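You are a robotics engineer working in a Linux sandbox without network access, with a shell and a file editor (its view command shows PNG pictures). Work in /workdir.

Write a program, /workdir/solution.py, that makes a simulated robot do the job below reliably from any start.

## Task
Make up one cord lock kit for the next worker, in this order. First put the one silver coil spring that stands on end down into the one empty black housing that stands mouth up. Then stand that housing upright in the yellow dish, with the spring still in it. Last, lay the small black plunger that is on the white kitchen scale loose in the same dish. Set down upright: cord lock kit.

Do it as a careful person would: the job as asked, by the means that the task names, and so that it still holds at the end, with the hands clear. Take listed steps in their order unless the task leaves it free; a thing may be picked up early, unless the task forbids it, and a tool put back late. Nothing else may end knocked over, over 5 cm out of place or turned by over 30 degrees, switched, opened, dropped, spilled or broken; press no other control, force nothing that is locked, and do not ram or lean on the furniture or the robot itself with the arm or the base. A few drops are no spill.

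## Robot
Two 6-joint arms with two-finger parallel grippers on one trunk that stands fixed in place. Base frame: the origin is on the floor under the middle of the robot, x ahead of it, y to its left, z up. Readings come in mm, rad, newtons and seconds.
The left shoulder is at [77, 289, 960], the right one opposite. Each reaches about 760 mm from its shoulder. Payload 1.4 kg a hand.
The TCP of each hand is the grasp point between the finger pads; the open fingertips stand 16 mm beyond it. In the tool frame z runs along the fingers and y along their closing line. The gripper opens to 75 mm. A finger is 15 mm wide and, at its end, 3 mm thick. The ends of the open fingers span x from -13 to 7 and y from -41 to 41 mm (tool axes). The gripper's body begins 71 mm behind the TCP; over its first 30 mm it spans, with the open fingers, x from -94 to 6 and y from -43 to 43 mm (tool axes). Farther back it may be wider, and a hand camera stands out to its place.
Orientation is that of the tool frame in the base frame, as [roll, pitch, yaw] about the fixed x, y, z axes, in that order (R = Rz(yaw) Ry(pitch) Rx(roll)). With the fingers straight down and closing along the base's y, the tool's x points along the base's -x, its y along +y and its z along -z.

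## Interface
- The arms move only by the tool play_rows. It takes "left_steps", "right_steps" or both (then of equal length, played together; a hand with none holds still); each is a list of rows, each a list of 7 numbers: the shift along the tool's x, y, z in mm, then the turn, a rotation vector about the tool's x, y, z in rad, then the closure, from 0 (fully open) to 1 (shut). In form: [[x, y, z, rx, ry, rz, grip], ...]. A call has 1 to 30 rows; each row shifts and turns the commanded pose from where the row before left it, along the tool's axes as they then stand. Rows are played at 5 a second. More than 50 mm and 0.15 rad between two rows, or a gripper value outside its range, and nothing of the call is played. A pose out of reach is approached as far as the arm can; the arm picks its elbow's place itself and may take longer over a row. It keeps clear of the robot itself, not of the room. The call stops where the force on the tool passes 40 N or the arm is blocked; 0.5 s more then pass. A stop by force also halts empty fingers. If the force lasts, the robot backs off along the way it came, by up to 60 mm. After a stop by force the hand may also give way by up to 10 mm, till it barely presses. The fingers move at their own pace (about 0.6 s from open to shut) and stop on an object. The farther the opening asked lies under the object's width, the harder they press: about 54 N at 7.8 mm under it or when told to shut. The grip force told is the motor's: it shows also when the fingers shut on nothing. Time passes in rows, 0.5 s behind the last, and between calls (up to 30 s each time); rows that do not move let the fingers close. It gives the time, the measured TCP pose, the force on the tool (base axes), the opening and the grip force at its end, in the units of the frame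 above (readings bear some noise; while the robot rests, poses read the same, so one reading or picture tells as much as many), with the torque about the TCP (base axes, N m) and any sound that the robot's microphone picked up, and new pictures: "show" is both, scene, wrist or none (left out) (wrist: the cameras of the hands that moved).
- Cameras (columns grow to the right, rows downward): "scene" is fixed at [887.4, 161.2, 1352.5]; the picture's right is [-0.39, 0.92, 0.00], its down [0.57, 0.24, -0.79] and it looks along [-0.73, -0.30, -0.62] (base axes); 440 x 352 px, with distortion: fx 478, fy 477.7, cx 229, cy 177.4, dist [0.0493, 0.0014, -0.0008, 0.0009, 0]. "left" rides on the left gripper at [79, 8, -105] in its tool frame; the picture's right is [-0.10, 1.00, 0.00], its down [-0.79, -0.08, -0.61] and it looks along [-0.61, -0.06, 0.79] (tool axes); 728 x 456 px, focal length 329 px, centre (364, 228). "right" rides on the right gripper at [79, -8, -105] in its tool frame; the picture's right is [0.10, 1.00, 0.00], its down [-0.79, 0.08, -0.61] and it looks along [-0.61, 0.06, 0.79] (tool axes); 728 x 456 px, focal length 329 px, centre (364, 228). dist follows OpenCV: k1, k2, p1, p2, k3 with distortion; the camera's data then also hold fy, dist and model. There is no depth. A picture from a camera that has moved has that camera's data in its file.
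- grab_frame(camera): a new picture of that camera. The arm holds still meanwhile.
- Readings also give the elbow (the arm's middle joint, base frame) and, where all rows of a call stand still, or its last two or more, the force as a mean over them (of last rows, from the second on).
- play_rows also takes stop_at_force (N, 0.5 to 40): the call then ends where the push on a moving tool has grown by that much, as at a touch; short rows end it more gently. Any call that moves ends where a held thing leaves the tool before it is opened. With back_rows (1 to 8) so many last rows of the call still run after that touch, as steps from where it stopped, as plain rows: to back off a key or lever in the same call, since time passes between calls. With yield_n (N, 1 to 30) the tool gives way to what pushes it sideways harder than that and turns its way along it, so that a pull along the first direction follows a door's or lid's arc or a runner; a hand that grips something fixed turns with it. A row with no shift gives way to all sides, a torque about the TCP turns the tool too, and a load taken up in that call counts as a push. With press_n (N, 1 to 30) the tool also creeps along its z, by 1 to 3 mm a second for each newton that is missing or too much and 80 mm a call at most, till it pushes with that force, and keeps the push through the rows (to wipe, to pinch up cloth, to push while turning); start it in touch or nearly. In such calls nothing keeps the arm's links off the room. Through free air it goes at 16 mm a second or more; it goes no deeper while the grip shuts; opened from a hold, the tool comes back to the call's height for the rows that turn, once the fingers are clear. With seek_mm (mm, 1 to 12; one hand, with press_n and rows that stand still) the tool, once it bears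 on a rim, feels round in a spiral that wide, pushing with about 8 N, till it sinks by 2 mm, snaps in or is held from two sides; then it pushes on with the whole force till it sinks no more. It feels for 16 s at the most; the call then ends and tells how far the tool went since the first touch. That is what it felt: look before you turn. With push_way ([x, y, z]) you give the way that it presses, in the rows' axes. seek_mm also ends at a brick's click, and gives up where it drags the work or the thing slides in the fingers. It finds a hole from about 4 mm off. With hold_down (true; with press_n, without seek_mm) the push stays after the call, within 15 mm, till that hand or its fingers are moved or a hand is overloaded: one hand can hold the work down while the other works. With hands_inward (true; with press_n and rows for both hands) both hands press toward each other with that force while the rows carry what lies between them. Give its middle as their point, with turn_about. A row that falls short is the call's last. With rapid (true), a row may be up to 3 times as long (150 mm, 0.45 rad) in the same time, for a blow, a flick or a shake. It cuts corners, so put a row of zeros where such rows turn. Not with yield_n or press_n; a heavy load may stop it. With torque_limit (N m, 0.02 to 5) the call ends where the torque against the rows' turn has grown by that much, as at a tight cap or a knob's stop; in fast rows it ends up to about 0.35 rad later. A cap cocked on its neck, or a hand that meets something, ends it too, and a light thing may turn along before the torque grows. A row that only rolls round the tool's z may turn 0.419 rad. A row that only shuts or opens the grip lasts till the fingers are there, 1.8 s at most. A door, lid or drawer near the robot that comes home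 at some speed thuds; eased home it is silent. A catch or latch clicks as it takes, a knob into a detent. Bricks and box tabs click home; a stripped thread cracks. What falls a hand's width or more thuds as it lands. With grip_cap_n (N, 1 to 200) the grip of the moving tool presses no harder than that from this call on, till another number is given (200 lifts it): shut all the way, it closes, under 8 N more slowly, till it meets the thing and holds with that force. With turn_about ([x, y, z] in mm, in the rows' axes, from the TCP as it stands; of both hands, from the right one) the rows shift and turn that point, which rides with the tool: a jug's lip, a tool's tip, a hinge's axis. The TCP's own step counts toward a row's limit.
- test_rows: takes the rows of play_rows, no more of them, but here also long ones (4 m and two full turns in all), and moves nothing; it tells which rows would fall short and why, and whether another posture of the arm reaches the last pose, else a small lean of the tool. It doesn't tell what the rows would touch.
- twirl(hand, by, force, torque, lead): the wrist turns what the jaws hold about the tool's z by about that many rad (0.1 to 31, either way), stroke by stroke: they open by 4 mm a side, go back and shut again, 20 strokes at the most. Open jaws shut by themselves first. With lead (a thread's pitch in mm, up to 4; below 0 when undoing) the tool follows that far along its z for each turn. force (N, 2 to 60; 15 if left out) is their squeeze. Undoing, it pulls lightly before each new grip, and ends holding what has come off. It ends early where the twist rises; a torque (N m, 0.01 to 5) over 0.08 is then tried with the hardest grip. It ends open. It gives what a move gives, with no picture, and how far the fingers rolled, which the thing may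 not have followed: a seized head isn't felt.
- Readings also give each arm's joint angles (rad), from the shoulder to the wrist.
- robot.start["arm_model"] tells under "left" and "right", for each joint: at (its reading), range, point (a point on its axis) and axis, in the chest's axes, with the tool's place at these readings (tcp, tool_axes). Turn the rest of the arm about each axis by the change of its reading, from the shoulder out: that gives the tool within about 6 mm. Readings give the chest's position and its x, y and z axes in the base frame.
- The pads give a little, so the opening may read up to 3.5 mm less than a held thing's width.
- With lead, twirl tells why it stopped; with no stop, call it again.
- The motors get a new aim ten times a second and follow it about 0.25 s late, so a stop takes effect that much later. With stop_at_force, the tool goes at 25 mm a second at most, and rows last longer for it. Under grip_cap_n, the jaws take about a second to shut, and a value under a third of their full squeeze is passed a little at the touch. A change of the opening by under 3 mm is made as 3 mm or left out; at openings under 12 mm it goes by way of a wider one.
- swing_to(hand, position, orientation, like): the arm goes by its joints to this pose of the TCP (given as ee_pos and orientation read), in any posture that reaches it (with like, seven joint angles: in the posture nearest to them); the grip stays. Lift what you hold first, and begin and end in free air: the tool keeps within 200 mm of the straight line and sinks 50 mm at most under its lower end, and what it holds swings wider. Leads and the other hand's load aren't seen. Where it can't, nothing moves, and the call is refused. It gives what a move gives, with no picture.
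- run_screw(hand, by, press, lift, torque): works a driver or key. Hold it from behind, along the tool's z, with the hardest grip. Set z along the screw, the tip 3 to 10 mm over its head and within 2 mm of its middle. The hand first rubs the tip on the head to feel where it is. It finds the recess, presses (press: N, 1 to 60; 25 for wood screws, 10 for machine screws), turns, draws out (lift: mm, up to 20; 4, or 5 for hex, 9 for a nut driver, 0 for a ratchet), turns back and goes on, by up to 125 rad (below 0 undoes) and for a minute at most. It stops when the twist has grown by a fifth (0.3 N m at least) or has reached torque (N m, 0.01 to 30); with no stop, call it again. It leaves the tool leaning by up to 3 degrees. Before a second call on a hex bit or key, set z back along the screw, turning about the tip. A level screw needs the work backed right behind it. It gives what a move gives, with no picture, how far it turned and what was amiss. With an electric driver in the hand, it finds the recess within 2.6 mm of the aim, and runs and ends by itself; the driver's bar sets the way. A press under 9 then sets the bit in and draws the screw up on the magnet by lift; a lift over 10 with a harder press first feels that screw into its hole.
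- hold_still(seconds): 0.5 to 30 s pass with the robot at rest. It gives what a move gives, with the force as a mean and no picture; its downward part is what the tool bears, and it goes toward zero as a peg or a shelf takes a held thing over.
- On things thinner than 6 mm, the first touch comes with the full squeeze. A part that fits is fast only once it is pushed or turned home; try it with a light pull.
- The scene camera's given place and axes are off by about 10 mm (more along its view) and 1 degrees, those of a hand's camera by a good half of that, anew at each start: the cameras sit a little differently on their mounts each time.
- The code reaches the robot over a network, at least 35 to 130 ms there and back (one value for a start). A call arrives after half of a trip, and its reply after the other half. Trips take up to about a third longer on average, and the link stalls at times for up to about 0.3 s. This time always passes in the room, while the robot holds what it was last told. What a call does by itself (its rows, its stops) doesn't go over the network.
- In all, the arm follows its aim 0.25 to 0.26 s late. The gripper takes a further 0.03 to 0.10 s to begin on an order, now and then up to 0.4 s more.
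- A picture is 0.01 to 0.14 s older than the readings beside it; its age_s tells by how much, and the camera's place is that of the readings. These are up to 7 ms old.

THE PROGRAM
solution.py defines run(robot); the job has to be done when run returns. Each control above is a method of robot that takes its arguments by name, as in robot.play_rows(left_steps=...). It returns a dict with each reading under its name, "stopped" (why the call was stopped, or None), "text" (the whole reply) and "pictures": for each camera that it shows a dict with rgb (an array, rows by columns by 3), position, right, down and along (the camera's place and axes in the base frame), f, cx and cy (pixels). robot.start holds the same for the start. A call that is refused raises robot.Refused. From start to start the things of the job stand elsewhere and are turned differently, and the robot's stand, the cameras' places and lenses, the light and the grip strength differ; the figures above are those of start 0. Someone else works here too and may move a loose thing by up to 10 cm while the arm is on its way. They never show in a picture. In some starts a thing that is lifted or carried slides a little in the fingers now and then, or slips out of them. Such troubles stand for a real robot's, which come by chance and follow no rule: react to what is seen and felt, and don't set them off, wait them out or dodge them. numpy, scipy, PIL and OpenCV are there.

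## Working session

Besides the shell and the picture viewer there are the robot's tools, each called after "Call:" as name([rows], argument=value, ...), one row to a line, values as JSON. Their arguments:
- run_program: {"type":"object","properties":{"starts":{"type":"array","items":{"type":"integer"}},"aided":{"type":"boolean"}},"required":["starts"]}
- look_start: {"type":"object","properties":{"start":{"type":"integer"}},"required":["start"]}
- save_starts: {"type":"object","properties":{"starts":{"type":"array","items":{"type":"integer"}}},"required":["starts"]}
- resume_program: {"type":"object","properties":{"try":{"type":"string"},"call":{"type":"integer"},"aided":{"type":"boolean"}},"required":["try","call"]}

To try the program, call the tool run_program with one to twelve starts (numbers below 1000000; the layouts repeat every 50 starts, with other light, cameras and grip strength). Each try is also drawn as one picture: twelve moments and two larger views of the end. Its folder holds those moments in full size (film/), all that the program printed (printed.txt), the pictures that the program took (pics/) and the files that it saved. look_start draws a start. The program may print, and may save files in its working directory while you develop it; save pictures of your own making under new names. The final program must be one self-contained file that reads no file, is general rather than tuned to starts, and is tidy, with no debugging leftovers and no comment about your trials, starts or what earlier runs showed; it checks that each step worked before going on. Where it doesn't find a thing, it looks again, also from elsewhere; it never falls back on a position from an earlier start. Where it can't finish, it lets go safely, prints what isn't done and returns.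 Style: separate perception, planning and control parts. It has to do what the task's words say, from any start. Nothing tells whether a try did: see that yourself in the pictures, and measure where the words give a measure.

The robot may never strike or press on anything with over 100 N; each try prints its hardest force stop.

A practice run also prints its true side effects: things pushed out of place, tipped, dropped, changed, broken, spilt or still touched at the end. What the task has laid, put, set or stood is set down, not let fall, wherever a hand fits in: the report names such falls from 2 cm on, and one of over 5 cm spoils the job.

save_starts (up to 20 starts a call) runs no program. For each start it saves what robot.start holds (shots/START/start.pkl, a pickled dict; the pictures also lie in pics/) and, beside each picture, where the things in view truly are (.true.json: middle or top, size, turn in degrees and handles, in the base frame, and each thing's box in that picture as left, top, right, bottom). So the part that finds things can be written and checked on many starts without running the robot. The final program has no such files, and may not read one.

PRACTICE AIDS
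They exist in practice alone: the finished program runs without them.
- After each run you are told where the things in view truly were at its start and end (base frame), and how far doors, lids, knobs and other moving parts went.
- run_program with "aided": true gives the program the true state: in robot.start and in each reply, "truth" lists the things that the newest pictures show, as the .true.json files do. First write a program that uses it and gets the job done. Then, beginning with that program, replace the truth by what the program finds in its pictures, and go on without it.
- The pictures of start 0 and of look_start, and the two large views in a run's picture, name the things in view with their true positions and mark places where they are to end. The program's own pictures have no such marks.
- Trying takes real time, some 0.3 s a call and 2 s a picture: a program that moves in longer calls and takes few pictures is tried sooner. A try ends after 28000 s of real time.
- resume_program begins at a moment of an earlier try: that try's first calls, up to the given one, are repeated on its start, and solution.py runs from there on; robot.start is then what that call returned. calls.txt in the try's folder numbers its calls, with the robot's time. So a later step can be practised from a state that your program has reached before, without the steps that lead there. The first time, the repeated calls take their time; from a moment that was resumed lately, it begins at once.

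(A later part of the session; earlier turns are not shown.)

Call:
run_program(starts=[116,119,101,108,114,122], aided=true)

```text
start 116: the program ran to its end; ended at 386 s after 205 calls; force stops 0; side effects: none; picture: runs/028_start116/film.png
truly, at the start (base frame, mm): coil spring middle [426.0, -119.0, 758.0], turned -59.0 degrees; housing pocket top [559.0, -20.0, 752.0], turned 90.0 degrees; cord lock housing with spring middle [559.0, -20.0, 762.0], turned 90.0 degrees; yellow dish top [702.0, -33.0, 757.0], turned -79.0 degrees; cord lock plunger middle [545.0, 120.0, 771.0], turned 90.0 degrees; kitchen scale middle [579.0, 150.0, 759.0], turned 90.0 degrees; kitchen scale tare button middle [665.0, 205.0, 769.0], slid to -0.0 (shut 0.0, open 2.0)
truly, at the end (base frame, mm): coil spring middle [428.0, -120.0, 758.0], turned -65.0 degrees; yellow dish top [702.0, -33.0, 757.0], turned -79.0 degrees; cord lock plunger middle [545.0, 120.0, 771.0], turned 90.0 degrees; yellow parts dish middle [702.0, -33.0, 769.0], turned -79.0 degrees; kitchen scale middle [579.0, 150.0, 759.0], turned 90.0 degrees; kitchen scale tare button middle [665.0, 205.0, 769.0], slid to -0.0 (shut 0.0, open 2.0); hand brush middle [879.0, -140.0, 789.0], turned -180.0 degrees; cord lock housing middle [615.0, 527.0, 756.0], turned 79.0 degrees; cord lock plunger middle [606.0, 556.0, 753.0], turned 119.0 degrees; cord lock plunger middle [630.0, 509.0, 753.0], turned 169.0 degrees; cord lock housing middle [640.0, 490.0, 756.0], turned 119.0 degrees; cord lock plunger middle [624.0, 551.0, 759.0], turned -11.0 degrees; cord lock plunger middle [608.0, 576.0, 755.0], turned 146.0 degrees; cord lock plunger middle [624.0, 551.0, 753.0], turned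 -74.0 degrees
truly, parts that move: kitchen scale tare button slides from 0 (shut) to 2 (open) mm: -0 at the start, -0 to -0 on the way, -0 at the end

start 119: the program ran to its end; ended at 330 s after 191 calls; force stops 0; side effects: none; picture: runs/028_start119/film.png
truly, at the start (base frame, mm): coil spring middle [402.0, -263.0, 758.0], turned 117.0 degrees; housing pocket top [429.0, -17.0, 752.0], turned 169.0 degrees; cord lock housing with spring middle [429.0, -17.0, 762.0], turned 169.0 degrees; yellow dish top [652.0, -78.0, 757.0], turned -152.0 degrees; cord lock plunger middle [490.0, 70.0, 771.0], turned 90.0 degrees; kitchen scale middle [524.0, 100.0, 759.0], turned 90.0 degrees; kitchen scale tare button middle [610.0, 155.0, 769.0], slid to -0.0 (shut 0.0, open 2.0); yellow parts dish middle [652.0, -78.0, 769.0], turned -152.0 degrees; hand brush middle [824.0, -190.0, 789.0], turned 180.0 degrees; green drinking bottle middle [724.0, 250.0, 849.0], turned 90.0 degrees
truly, at the end (base frame, mm): coil spring middle [403.0, -264.0, 758.0], turned 108.0 degrees; housing pocket top [429.0, -17.0, 752.0], turned 169.0 degrees; cord lock housing with spring middle [429.0, -17.0, 762.0], turned 169.0 degrees; yellow dish top [652.0, -78.0, 757.0], turned -152.0 degrees; cord lock plunger middle [490.0, 70.0, 771.0], turned 90.0 degrees; yellow parts dish middle [652.0, -78.0, 769.0], turned -152.0 degrees; kitchen scale middle [524.0, 100.0, 759.0], turned 90.0 degrees; hand brush middle [824.0, -190.0, 789.0], turned 180.0 degrees
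truly, parts that move: kitchen scale tare button slides from 0 (shut) to 2 (open) mm: -0 at the start, -0 to -0 on the way, -0 at the end

start 101: the program ran to its end; ended at 337 s after 195 calls; force stops 0; side effects: none; picture: runs/028_start101/film.png
truly, at the start (base frame, mm): coil spring middle [468.0, -225.0, 758.0], turned -161.0 degrees; housing pocket top [393.0, -80.0, 752.0], turned -117.0 degrees; cord lock housing with spring middle [393.0, -80.0, 762.0], turned -117.0 degrees; yellow dish top [533.0, -80.0, 757.0], turned 167.0 degrees; cord lock plunger middle [481.0, 70.0, 771.0], turned 90.0 degrees; kitchen scale middle [515.0, 100.0, 759.0], turned 90.0 degrees; yellow parts dish middle [533.0, -80.0, 769.0], turned 167.0 degrees; kitchen scale tare button middle [601.0, 155.0, 769.0], slid to -0.0 (shut 0.0, open 2.0); bottle cap middle [715.0, 250.0, 940.0], turned 90.0 degrees; green drinking bottle middle [715.0, 250.0, 849.0], turned 90.0 degrees
truly, at the end (base frame, mm): coil spring middle [472.0, -223.0, 758.0], turned -170.0 degrees; housing pocket top [393.0, -80.0, 752.0], turned -117.0 degrees; cord lock housing with spring middle [393.0, -80.0, 762.0], turned -117.0 degrees; yellow dish top [533.0, -80.0, 757.0], turned 167.0 degrees; cord lock plunger middle [481.0, 70.0, 771.0], turned 90.0 degrees; yellow parts dish middle [533.0, -80.0, 769.0], turned 167.0 degrees; kitchen scale middle [515.0, 100.0, 759.0], turned 90.0 degrees; kitchen scale tare button middle [601.0, 155.0, 769.0], slid to -0.0 (shut 0.0, open 2.0)
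truly, parts that move: kitchen scale tare button slides from 0 (shut) to 2 (open) mm: -0 at the start, -0 to -0 on the way, -0 at the end

start 108: the program ran to its end; ended at 340 s after 193 calls; force stops 0; side effects: none; picture: runs/028_start108/film.png
truly, at the start (base frame, mm): coil spring middle [344.0, -158.0, 758.0], turned -25.0 degrees; housing pocket top [456.0, -158.0, 752.0], turned -114.0 degrees; cord lock housing with spring middle [456.0, -158.0, 762.0], turned -114.0 degrees; yellow dish top [681.0, -128.0, 757.0], turned 164.0 degrees; cord lock plunger middle [416.0, 11.0, 771.0], turned 90.0 degrees; kitchen scale middle [450.0, 41.0, 759.0], turned 90.0 degrees; kitchen scale tare button middle [536.0, 96.0, 769.0], slid to -0.0 (shut 0.0, open 2.0); hand brush middle [750.0, -249.0, 789.0], turned 180.0 degrees; bottle cap middle [650.0, 191.0, 940.0], turned 90.0 degrees; yellow parts dish middle [681.0, -128.0, 769.0], turned 164.0 degrees; green drinking bottle middle [650.0, 191.0, 849.0], turned 90.0 degrees
truly, at the end (base frame, mm): coil spring middle [342.0, -158.0, 758.0], turned -17.0 degrees; housing pocket top [456.0, -158.0, 752.0], turned -114.0 degrees; cord lock housing with spring middle [456.0, -158.0, 762.0], turned -114.0 degrees; yellow dish top [681.0, -128.0, 757.0], turned 164.0 degrees; cord lock plunger middle [416.0, 11.0, 771.0], turned 90.0 degrees; kitchen scale middle [450.0, 41.0, 759.0], turned 90.0 degrees; kitchen scale tare button middle [536.0, 96.0, 769.0], slid to -0.0 (shut 0.0, open 2.0); yellow parts dish middle [681.0, -128.0, 769.0], turned 164.0 degrees; hand brush middle [750.0, -249.0, 789.0], turned 180.0 degrees; bottle cap middle [650.0, 191.0, 940.0], turned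 90.0 degrees; green drinking bottle middle [650.0, 191.0, 849.0], turned 90.0 degrees
truly, parts that move: kitchen scale tare button slides from 0 (shut) to 2 (open) mm: -0 at the start, -0 to -0 on the way, -0 at the end

start 114: the program ran to its end; ended at 392 s after 207 calls; force stops 0; side effects: none; picture: runs/028_start114/film.png
truly, at the start (base frame, mm): coil spring middle [458.0, -169.0, 758.0], turned -61.0 degrees; housing pocket top [446.0, -63.0, 752.0], turned 61.0 degrees; cord lock housing with spring middle [446.0, -63.0, 762.0], turned 61.0 degrees; yellow dish top [718.0, -25.0, 757.0], turned -168.0 degrees; cord lock plunger middle [561.0, 120.0, 771.0], turned 90.0 degrees; kitchen scale middle [595.0, 150.0, 759.0], turned 90.0 degrees; kitchen scale tare button middle [681.0, 205.0, 769.0], slid to -0.0 (shut 0.0, open 2.0); yellow parts dish middle [718.0, -25.0, 769.0], turned -168.0 degrees
truly, at the end (base frame, mm): coil spring middle [451.0, -168.0, 758.0], turned -71.0 degrees; housing pocket top [446.0, -63.0, 752.0], turned 61.0 degrees; cord lock housing with spring middle [446.0, -63.0, 762.0], turned 61.0 degrees; yellow dish top [718.0, -25.0, 757.0], turned -168.0 degrees; cord lock plunger middle [561.0, 120.0, 771.0], turned 90.0 degrees; yellow parts dish middle [718.0, -25.0, 769.0], turned -168.0 degrees; kitchen scale middle [595.0, 150.0, 759.0], turned 90.0 degrees; hand brush middle [895.0, -140.0, 789.0], turned 180.0 degrees; kitchen scale tare button middle [681.0, 205.0, 769.0], slid to -0.0 (shut 0.0, open 2.0)
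truly, parts that move: kitchen scale tare button slides from 0 (shut) to 2 (open) mm: -0 at the start, -0 to -0 on the way, -0 at the end

start 122: the program ran to its end; ended at 413 s after 220 calls; force stops 0; side effects: none; picture: runs/028_start122/film.png
truly, at the start (base frame, mm): coil spring middle [511.0, -130.0, 758.0], turned 90.0 degrees; housing pocket top [425.0, -85.0, 752.0], turned 152.0 degrees; cord lock housing with spring middle [425.0, -85.0, 762.0], turned 152.0 degrees; yellow dish top [669.0, -76.0, 757.0], turned -22.0 degrees; cord lock plunger middle [547.0, 70.0, 771.0], turned 90.0 degrees; kitchen scale middle [581.0, 100.0, 759.0], turned 90.0 degrees; kitchen scale tare button middle [667.0, 155.0, 769.0], slid to -0.0 (shut 0.0, open 2.0); yellow parts dish middle [669.0, -76.0, 769.0], turned -22.0 degrees
truly, at the end (base frame, mm): coil spring middle [513.0, -130.0, 758.0], turned 111.0 degrees; housing pocket top [425.0, -85.0, 752.0], turned 152.0 degrees; cord lock housing with spring middle [425.0, -85.0, 762.0], turned 152.0 degrees; yellow dish top [669.0, -76.0, 757.0], turned -22.0 degrees; cord lock plunger middle [547.0, 70.0, 771.0], turned 90.0 degrees; yellow parts dish middle [669.0, -76.0, 769.0], turned -22.0 degrees; kitchen scale middle [581.0, 100.0, 759.0], turned 90.0 degrees; kitchen scale tare button middle [667.0, 155.0, 769.0], slid to -0.0 (shut 0.0, open 2.0); hand brush middle [881.0, -190.0, 789.0], turned 180.0 degrees; white parts dish middle [830.0, 70.0, 769.0], turned 90.0 degrees; cord lock housing middle [615.0, 477.0, 756.0], turned 79.0 degrees; cord lock plunger middle [606.0, 505.0, 753.0], turned 119.0 degrees; cord lock plunger middle [624.0, 501.0, 759.0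], turned -11.0 degrees; cord lock plunger middle [630.0, 459.0, 753.0], turned 169.0 degrees; cord lock plunger middle [624.0, 501.0, 753.0], turned -74.0 degrees; cord lock housing middle [640.0, 440.0, 756.0], turned 119.0 degrees
truly, parts that move: kitchen scale tare button slides from 0 (shut) to 2 (open) mm: -0 at the start, -0 to -0 on the way, -0 at the end
```

```bash
cd /workdir && ls && wc -l src/*.py && grep GRIP runs/028_start*/dbg.txt | cut -c1-260 | head -60
```

```text
all.pkl
ba.py
build.py
cal0.pkl
cal26.pkl
cal8.pkl
calfit.py
calfit2.py
calfit3.py
crops.py
d1.py
d2.py
d3.py
d4.py
d5.py
dev_tail.py
ds
dsl.py
e1.py
e10.py
e2.py
e3.py
e4.py
e5.py
e6.py
e7.py
e8.py
e9.py
ed.py
em.pk
exp_base.py
fingers.pkl
fingfit.py
fingfit2.py
h_new.py
hv.pkl
kin.py
lg.sh
lib.py
lin.pkl
m.png
m1.png
mkds.py
mkexp.py
mont.py
moves.pkl
o1.txt
o2.txt
p1.py
p2.py
pics
r31.pkl
rect.py
replay.py
runs
scalefit.py
shots
sol_015.py
sol_016.py
sol_017.py
sol_021.py
sol_023.py
solution.py
src
src_021
start0
summ.py
t1.py
t10.py
t11.py
t12.py
t13.py
t14.py
t15.py
t16.py
t17.py
t18.py
t19.py
t2.py
t20.py
t21.py
t22.py
t23.py
t24.py
t25.py
t26.py
t27.py
t28.py
t29.py
t3.py
t30.py
t31.py
t32.py
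t33.py
t34.py
t35.py
t36.py
t37.py
t38.py
t39.py
t4.py
t40.py
t41.py
t42.py
t43.py
t44.py
t45.py
t46.py
t47.py
t48.py
t49.py
t5.py
t50.py
t51.py
t52.py
t53.py
t54.py
t54_021_start14.pkl
t54_021_start17.pkl
t55.py
t56.py
t57.py
t58.py
t59.py
t6.py
t60.py
t61.py
t62.py
t7.py
t8.py
t9.py
tab.py
vw.py
  108 src/a_geom.py
  263 src/b2_things.py
  326 src/b_see.py
  181 src/c_world.py
  243 src/d_plan.py
  173 src/e_arm.py
  574 src/f_job.py
 1868 total
runs/028_start101/dbg.txt:[41] GRIP 9.50 3 [-0.1 -0.2 -0.1] w 0 0 5.40 6.40 dt 2.60 moved -0.23 [([468.0, -225.0, 758.0], 0)] [([468.0, -225.0, 758.0], 0)]
runs/028_start101/dbg.txt:[47] GRIP 11.50 3 [0.8 0.3 0.8] w 0 0 5.40 6.30 dt 2.10 moved -0.93 [([468.0, -225.0, 758.0], 0)] [([468.0, -225.0, 759.0], 0)]
runs/028_start101/dbg.txt:[55] GRIP 9.50 5 [1.0 0.3 0.6] w 0 0 5.30 8.00 dt 2.40 moved 0.19 [([468.0, -225.0, 758.0], 0)] [([468.0, -226.0, 759.0], 0)]
runs/028_start101/dbg.txt:[62] GRIP 9.50 -3 [ 1.7 -0.6  1.2] w 5.40 6.70 5.00 14.60 dt 4.10 moved -1.05 [([468.0, -226.0, 758.0], 0)] [([469.0, -225.0, 759.0], 0)]
runs/028_start101/dbg.txt:[68] GRIP 9.50 3 [-1.0 -0.2 -1.1] w 0 0 5.30 6.40 dt 2.10 moved 0.03 [([469.0, -225.0, 758.0], 0)] [([469.0, -225.0, 759.0], 0)]
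runs/028_start101/dbg.txt:[74] GRIP 11.50 3 [0.4 0.1 0.8] w 0 0 5.40 7.00 dt 2.60 moved 1.16 [([469.0, -225.0, 758.0], 0)] [([470.0, -225.0, 759.0], 0)]
runs/028_start101/dbg.txt:[80] GRIP 9.50 5 [-0.4 -0.0 -0.6] w 0 0 5.30 8.60 dt 2.50 moved -1.14 [([470.0, -225.0, 758.0], 0)] [([470.0, -225.0, 759.0], 0)]
runs/028_start101/dbg.txt:[87] GRIP 9.50 -3 [1.1 0.3 0.9] w 5.40 6.90 5.00 14.20 dt 3.70 moved -0.00 [([470.0, -225.0, 758.0], 0)] [([470.0, -225.0, 759.0], 0)]
runs/028_start101/dbg.txt:[93] GRIP 9.50 3 [1.2 0.7 0.2] w 0 0 5.40 6.50 dt 2.40 moved 3.34 [([470.0, -225.0, 758.0], 0)] [([469.0, -226.0, 759.0], 0)]
runs/028_start101/dbg.txt:[99] GRIP 11.50 3 [ 0.1 -0.1  0.7] w 0 0 5.40 6.90 dt 2.60 moved 2.04 [([469.0, -226.0, 758.0], 0)] [([470.0, -225.0, 759.0], 0)]
runs/028_start101/dbg.txt:[105] GRIP 9.50 5 [-0.4 -0.2 -0.8] w 0 0 5.30 7.70 dt 2.10 moved 0.41 [([470.0, -225.0, 758.0], 0)] [([470.0, -226.0, 759.0], 0)]
runs/028_start101/dbg.txt:[112] GRIP 9.50 -3 [ 1.5 -0.5  0.5] w 5.40 6.30 5.00 15.00 dt 3.70 moved 0.89 [([470.0, -226.0, 758.0], 0)] [([470.0, -225.0, 759.0], 0)]
runs/028_start101/dbg.txt:[118] GRIP 9.50 3 [-0.2  0.2 -0.9] w 0 0 5.40 6.70 dt 2.10 moved 5.90 [([470.0, -225.0, 758.0], 0)] [([470.0, -225.0, 758.0], 0)]
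runs/028_start101/dbg.txt:[124] GRIP 11.50 3 [ 0.3 -0.3 -0.1] w 0 0 5.30 6.30 dt 2.40 moved 0.70 [([470.0, -225.0, 758.0], 0)] [([470.0, -225.0, 759.0], 0)]
runs/028_start101/dbg.txt:[130] GRIP 9.50 5 [-0.4 -0.6 -0.2] w 0 0 5.30 8.60 dt 2.70 moved 0.89 [([469.0, -225.0, 758.0], 0)] [([470.0, -224.0, 759.0], 0)]
runs/028_start101/dbg.txt:[139] GRIP 9.50 -3 [-0.5  0.0  0.1] w 5.40 6.50 5.00 14.70 dt 3.60 moved -3.11 [([470.0, -224.0, 758.0], 0)] [([471.0, -224.0, 759.0], 0)]
runs/028_start101/dbg.txt:[147] GRIP 9.50 3 [-0.5 -0.2 -0.8] w 0 0 5.40 5.70 dt 2.10 moved -0.88 [([471.0, -224.0, 758.0], 0)] [([471.0, -224.0, 759.0], 0)]
runs/028_start101/dbg.txt:[153] GRIP 11.50 3 [0.9 0.4 0.4] w 0 0 5.40 7.00 dt 2.70 moved -0.46 [([471.0, -224.0, 758.0], 0)] [([471.0, -224.0, 759.0], 0)]
runs/028_start101/dbg.txt:[159] GRIP 9.50 5 [ 0.5 -0.0  0.5] w 0 0 5.30 8.30 dt 2.10 moved 6.23 [([471.0, -224.0, 758.0], 0)] [([471.0, -224.0, 759.0], 0)]
runs/028_start101/dbg.txt:[166] GRIP 9.50 -3 [ 1.4 -0.3  0.6] w 5.40 6.30 5.00 14.40 dt 3.60 moved 0.90 [([471.0, -224.0, 758.0], 0)] [([471.0, -224.0, 759.0], 0)]
runs/028_start101/dbg.txt:[174] GRIP 9.50 3 [-0.0  0.1 -0.4] w 0 0 5.30 6.60 dt 2.60 moved 1.13 [([472.0, -224.0, 758.0], 0)] [([472.0, -223.0, 760.0], 0)]
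runs/028_start101/dbg.txt:[180] GRIP 11.50 3 [ 0.4 -0.4 -0.7] w 0 0 5.40 6.60 dt 2.70 moved 0.47 [([472.0, -223.0, 758.0], 0)] [([472.0, -223.0, 759.0], 0)]
runs/028_start101/dbg.txt:[186] GRIP 9.50 5 [0.5 0.3 0.7] w 0 0 5.30 7.20 dt 2.90 moved 3.12 [([472.0, -223.0, 758.0], 0)] [([471.0, -223.0, 759.0], 1)]
runs/028_start101/dbg.txt:[193] GRIP 9.50 -3 [1.2 0.2 1.1] w 5.40 7.10 5.00 14.20 dt 3.80 moved 0.21 [([471.0, -223.0, 758.0], 0)] [([472.0, -223.0, 759.0], 0)]
runs/028_start108/dbg.txt:[43] GRIP 9.50 3 [0.5 0.2 1.0] w 0 0 5.40 7.40 dt 2.30 moved -2.86 [([344.0, -158.0, 758.0], 0)] [([344.0, -158.0, 759.0], 0)]
runs/028_start108/dbg.txt:[49] GRIP 11.50 3 [-0.2 -0.0  0.3] w 0 0 5.80 3.00 dt 2.00 moved 0.37 [([344.0, -158.0, 758.0], 0)] [([345.0, -158.0, 759.0], 1)]
runs/028_start108/dbg.txt:[55] GRIP 9.50 5 [-0.4  0.2  0.4] w 0 0 5.10 9.20 dt 2.30 moved -0.67 [([345.0, -158.0, 758.0], 0)] [([344.0, -159.0, 759.0], 0)]
runs/028_start108/dbg.txt:[62] GRIP 9.50 -3 [-0.7 -0.1 -0.2] w 5.40 7.40 5.10 10.90 dt 4.20 moved 0.06 [([344.0, -159.0, 758.0], 0)] [([343.0, -159.0, 759.0], 0)]
runs/028_start108/dbg.txt:[68] GRIP 9.50 3 [-0.4  0.1 -1.2] w 0 0 5.40 7.10 dt 3.00 moved -0.06 [([343.0, -159.0, 758.0], 0)] [([343.0, -160.0, 759.0], 0)]
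runs/028_start108/dbg.txt:[74] GRIP 11.50 3 [-1.3 -0.5 -1.0] w 0 0 5.40 7.30 dt 2.70 moved -0.06 [([343.0, -160.0, 758.0], 0)] [([343.0, -159.0, 759.0], 1)]
runs/028_start108/dbg.txt:[82] GRIP 9.50 5 [ 1.3 -0.1  0.0] w 0 0 5.10 9.40 dt 2.30 moved 0.47 [([343.0, -159.0, 758.0], 0)] [([343.0, -159.0, 759.0], 0)]
runs/028_start108/dbg.txt:[89] GRIP 9.50 -3 [ 0.3 -0.2  0.1] w 5.40 6.40 5.10 10.70 dt 4.20 moved 1.13 [([343.0, -159.0, 758.0], 0)] [([343.0, -160.0, 759.0], 0)]
runs/028_start108/dbg.txt:[95] GRIP 9.50 3 [-0.9  0.3 -0.6] w 0 0 5.40 7.20 dt 2.70 moved -0.22 [([343.0, -160.0, 758.0], 0)] [([343.0, -160.0, 759.0], 0)]
runs/028_start108/dbg.txt:[101] GRIP 11.50 3 [-0.6  0.5  0.4] w 0 0 5.40 6.70 dt 2.20 moved -1.55 [([343.0, -160.0, 758.0], 0)] [([343.0, -160.0, 759.0], 0)]
runs/028_start108/dbg.txt:[107] GRIP 9.50 5 [-0.2 -0.2  0.2] w 0 0 5.10 9.50 dt 2.80 moved 0.02 [([343.0, -160.0, 758.0], 0)] [([343.0, -160.0, 759.0], 0)]
runs/028_start108/dbg.txt:[114] GRIP 9.50 -3 [-0.1 -0.3  0.9] w 5.40 7.10 5.10 11.10 dt 3.80 moved -1.77 [([343.0, -160.0, 758.0], 0)] [([343.0, -160.0, 759.0], 0)]
runs/028_start108/dbg.txt:[120] GRIP 9.50 3 [0.8 0.1 1.3] w 0 0 5.40 6.70 dt 2.80 moved -0.18 [([343.0, -160.0, 758.0], 0)] [([343.0, -160.0, 759.0], 0)]
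runs/028_start108/dbg.txt:[126] GRIP 11.50 3 [ 0.4 -0.5 -0.5] w 0 0 5.40 6.90 dt 2.20 moved -1.13 [([343.0, -160.0, 758.0], 0)] [([343.0, -160.0, 759.0], 0)]
runs/028_start108/dbg.txt:[132] GRIP 9.50 5 [-0.7  0.4 -0.1] w 0 0 5.10 8.60 dt 2.70 moved -0.25 [([343.0, -160.0, 758.0], 0)] [([343.0, -160.0, 759.0], 0)]
runs/028_start108/dbg.txt:[139] GRIP 9.50 -3 [-0.4 -0.2 -0.1] w 5.40 6.80 5.10 11.10 dt 4.00 moved -0.69 [([343.0, -160.0, 758.0], 0)] [([343.0, -159.0, 759.0], 0)]
runs/028_start108/dbg.txt:[147] GRIP 9.50 3 [ 0.7 -0.2  0.4] w 0 0 5.40 7.10 dt 2.70 moved -0.06 [([343.0, -159.0, 758.0], 0)] [([344.0, -159.0, 759.0], 0)]
runs/028_start108/dbg.txt:[153] GRIP 11.50 3 [ 0.5 -0.8  0.2] w 0 0 5.40 7.10 dt 2.30 moved -1.64 [([344.0, -159.0, 758.0], 0)] [([344.0, -158.0, 759.0], 0)]
runs/028_start108/dbg.txt:[159] GRIP 9.50 5 [1.1 0.5 0.2] w 0 0 5.10 9.20 dt 2.30 moved 0.91 [([344.0, -158.0, 758.0], 0)] [([343.0, -159.0, 759.0], 0)]
runs/028_start108/dbg.txt:[166] GRIP 9.50 -3 [0.8 0.2 0.8] w 5.40 6.80 5.10 10.60 dt 4.00 moved -1.71 [([343.0, -159.0, 758.0], 0)] [([343.0, -159.0, 759.0], 0)]
runs/028_start108/dbg.txt:[172] GRIP 9.50 3 [-1.7  0.3 -0.7] w 0 0 5.40 7.30 dt 2.30 moved 0.46 [([343.0, -159.0, 758.0], 0)] [([344.0, -159.0, 759.0], 0)]
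runs/028_start108/dbg.txt:[178] GRIP 11.50 3 [ 0.3 -0.2 -0.0] w 0 0 5.40 6.50 dt 2.30 moved -0.18 [([344.0, -159.0, 758.0], 0)] [([342.0, -159.0, 759.0], 0)]
runs/028_start108/dbg.txt:[184] GRIP 9.50 5 [ 1.0 -0.0  0.4] w 0 0 5.40 8.40 dt 2.30 moved 0.03 [([342.0, -159.0, 758.0], 0)] [([343.0, -159.0, 759.0], 0)]
runs/028_start108/dbg.txt:[191] GRIP 9.50 -3 [-0.2 -0.5 -0.1] w 5.40 7.30 5.10 10.70 dt 3.90 moved 1.12 [([343.0, -159.0, 758.0], 0)] [([342.0, -158.0, 759.0], 0)]
runs/028_start114/dbg.txt:[39] GRIP 9.50 3 [ 0.6 -0.2  0.4] w 0 0 5.50 5.80 dt 2.70 moved -0.42 [([458.0, -169.0, 758.0], 0)] [([458.0, -169.0, 759.0], 0)]
runs/028_start114/dbg.txt:[45] GRIP 11.50 3 [ 0.5 -0.6  0.5] w 0 0 5.50 6.50 dt 2.60 moved -1.99 [([458.0, -169.0, 758.0], 0)] [([458.0, -168.0, 759.0], 0)]
runs/028_start114/dbg.txt:[51] GRIP 9.50 5 [ 1.3 -0.2  1.1] w 0 0 5.20 7.30 dt 2.40 moved 0.36 [([458.0, -168.0, 758.0], 0)] [([458.0, -168.0, 759.0], 0)]
runs/028_start114/dbg.txt:[58] GRIP 9.50 -3 [-0.3  0.5 -0.1] w 5.50 5.70 5.10 14.00 dt 3.80 moved 0.56 [([458.0, -168.0, 758.0], 0)] [([457.0, -169.0, 759.0], 0)]
runs/028_start114/dbg.txt:[64] GRIP 9.50 3 [ 0.7 -0.1  0.4] w 0 0 5.50 5.30 dt 2.80 moved 1.89 [([457.0, -169.0, 758.0], 0)] [([457.0, -169.0, 759.0], 0)]
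runs/028_start114/dbg.txt:[70] GRIP 11.50 3 [-0.1  0.8  0.8] w 0 0 5.50 6.10 dt 3.00 moved 0.85 [([456.0, -169.0, 758.0], 0)] [([456.0, -169.0, 759.0], 0)]
runs/028_start114/dbg.txt:[76] GRIP 9.50 5 [-1.2 -0.1 -0.0] w 0 0 5.30 7.90 dt 2.70 moved -0.06 [([456.0, -169.0, 758.0], 0)] [([455.0, -170.0, 759.0], 0)]
runs/028_start114/dbg.txt:[83] GRIP 9.50 -3 [-1.5  0.4 -0.3] w 5.50 6.10 5.10 12.90 dt 4.00 moved -11.74 [([455.0, -170.0, 758.0], 0)] [([455.0, -170.0, 759.0], 0)]
runs/028_start114/dbg.txt:[89] GRIP 9.50 3 [-0.5 -0.5  1.3] w 0 0 5.50 6.70 dt 2.80 moved -6.03 [([455.0, -170.0, 758.0], 0)] [([455.0, -169.0, 759.0], 0)]
runs/028_start114/dbg.txt:[95] GRIP 11.50 3 [-1.0  0.3 -0.1] w 0 0 5.50 5.70 dt 2.70 moved -0.82 [([455.0, -169.0, 758.0], 0)] [([454.0, -170.0, 759.0], 0)]
runs/028_start114/dbg.txt:[103] GRIP 9.50 5 [ 0.6 -0.3  0.8] w 0 0 5.30 7.60 dt 2.80 moved -10.13 [([455.0, -169.0, 758.0], 0)] [([455.0, -169.0, 759.0], 0)]
runs/028_start114/dbg.txt:[114] GRIP 9.50 -3 [0.5 0.2 1.3] w 5.50 5.90 5.10 13.10 dt 4.00 moved -0.04 [([455.0, -169.0, 758.0], 0)] [([455.0, -168.0, 759.0], 0)]
```

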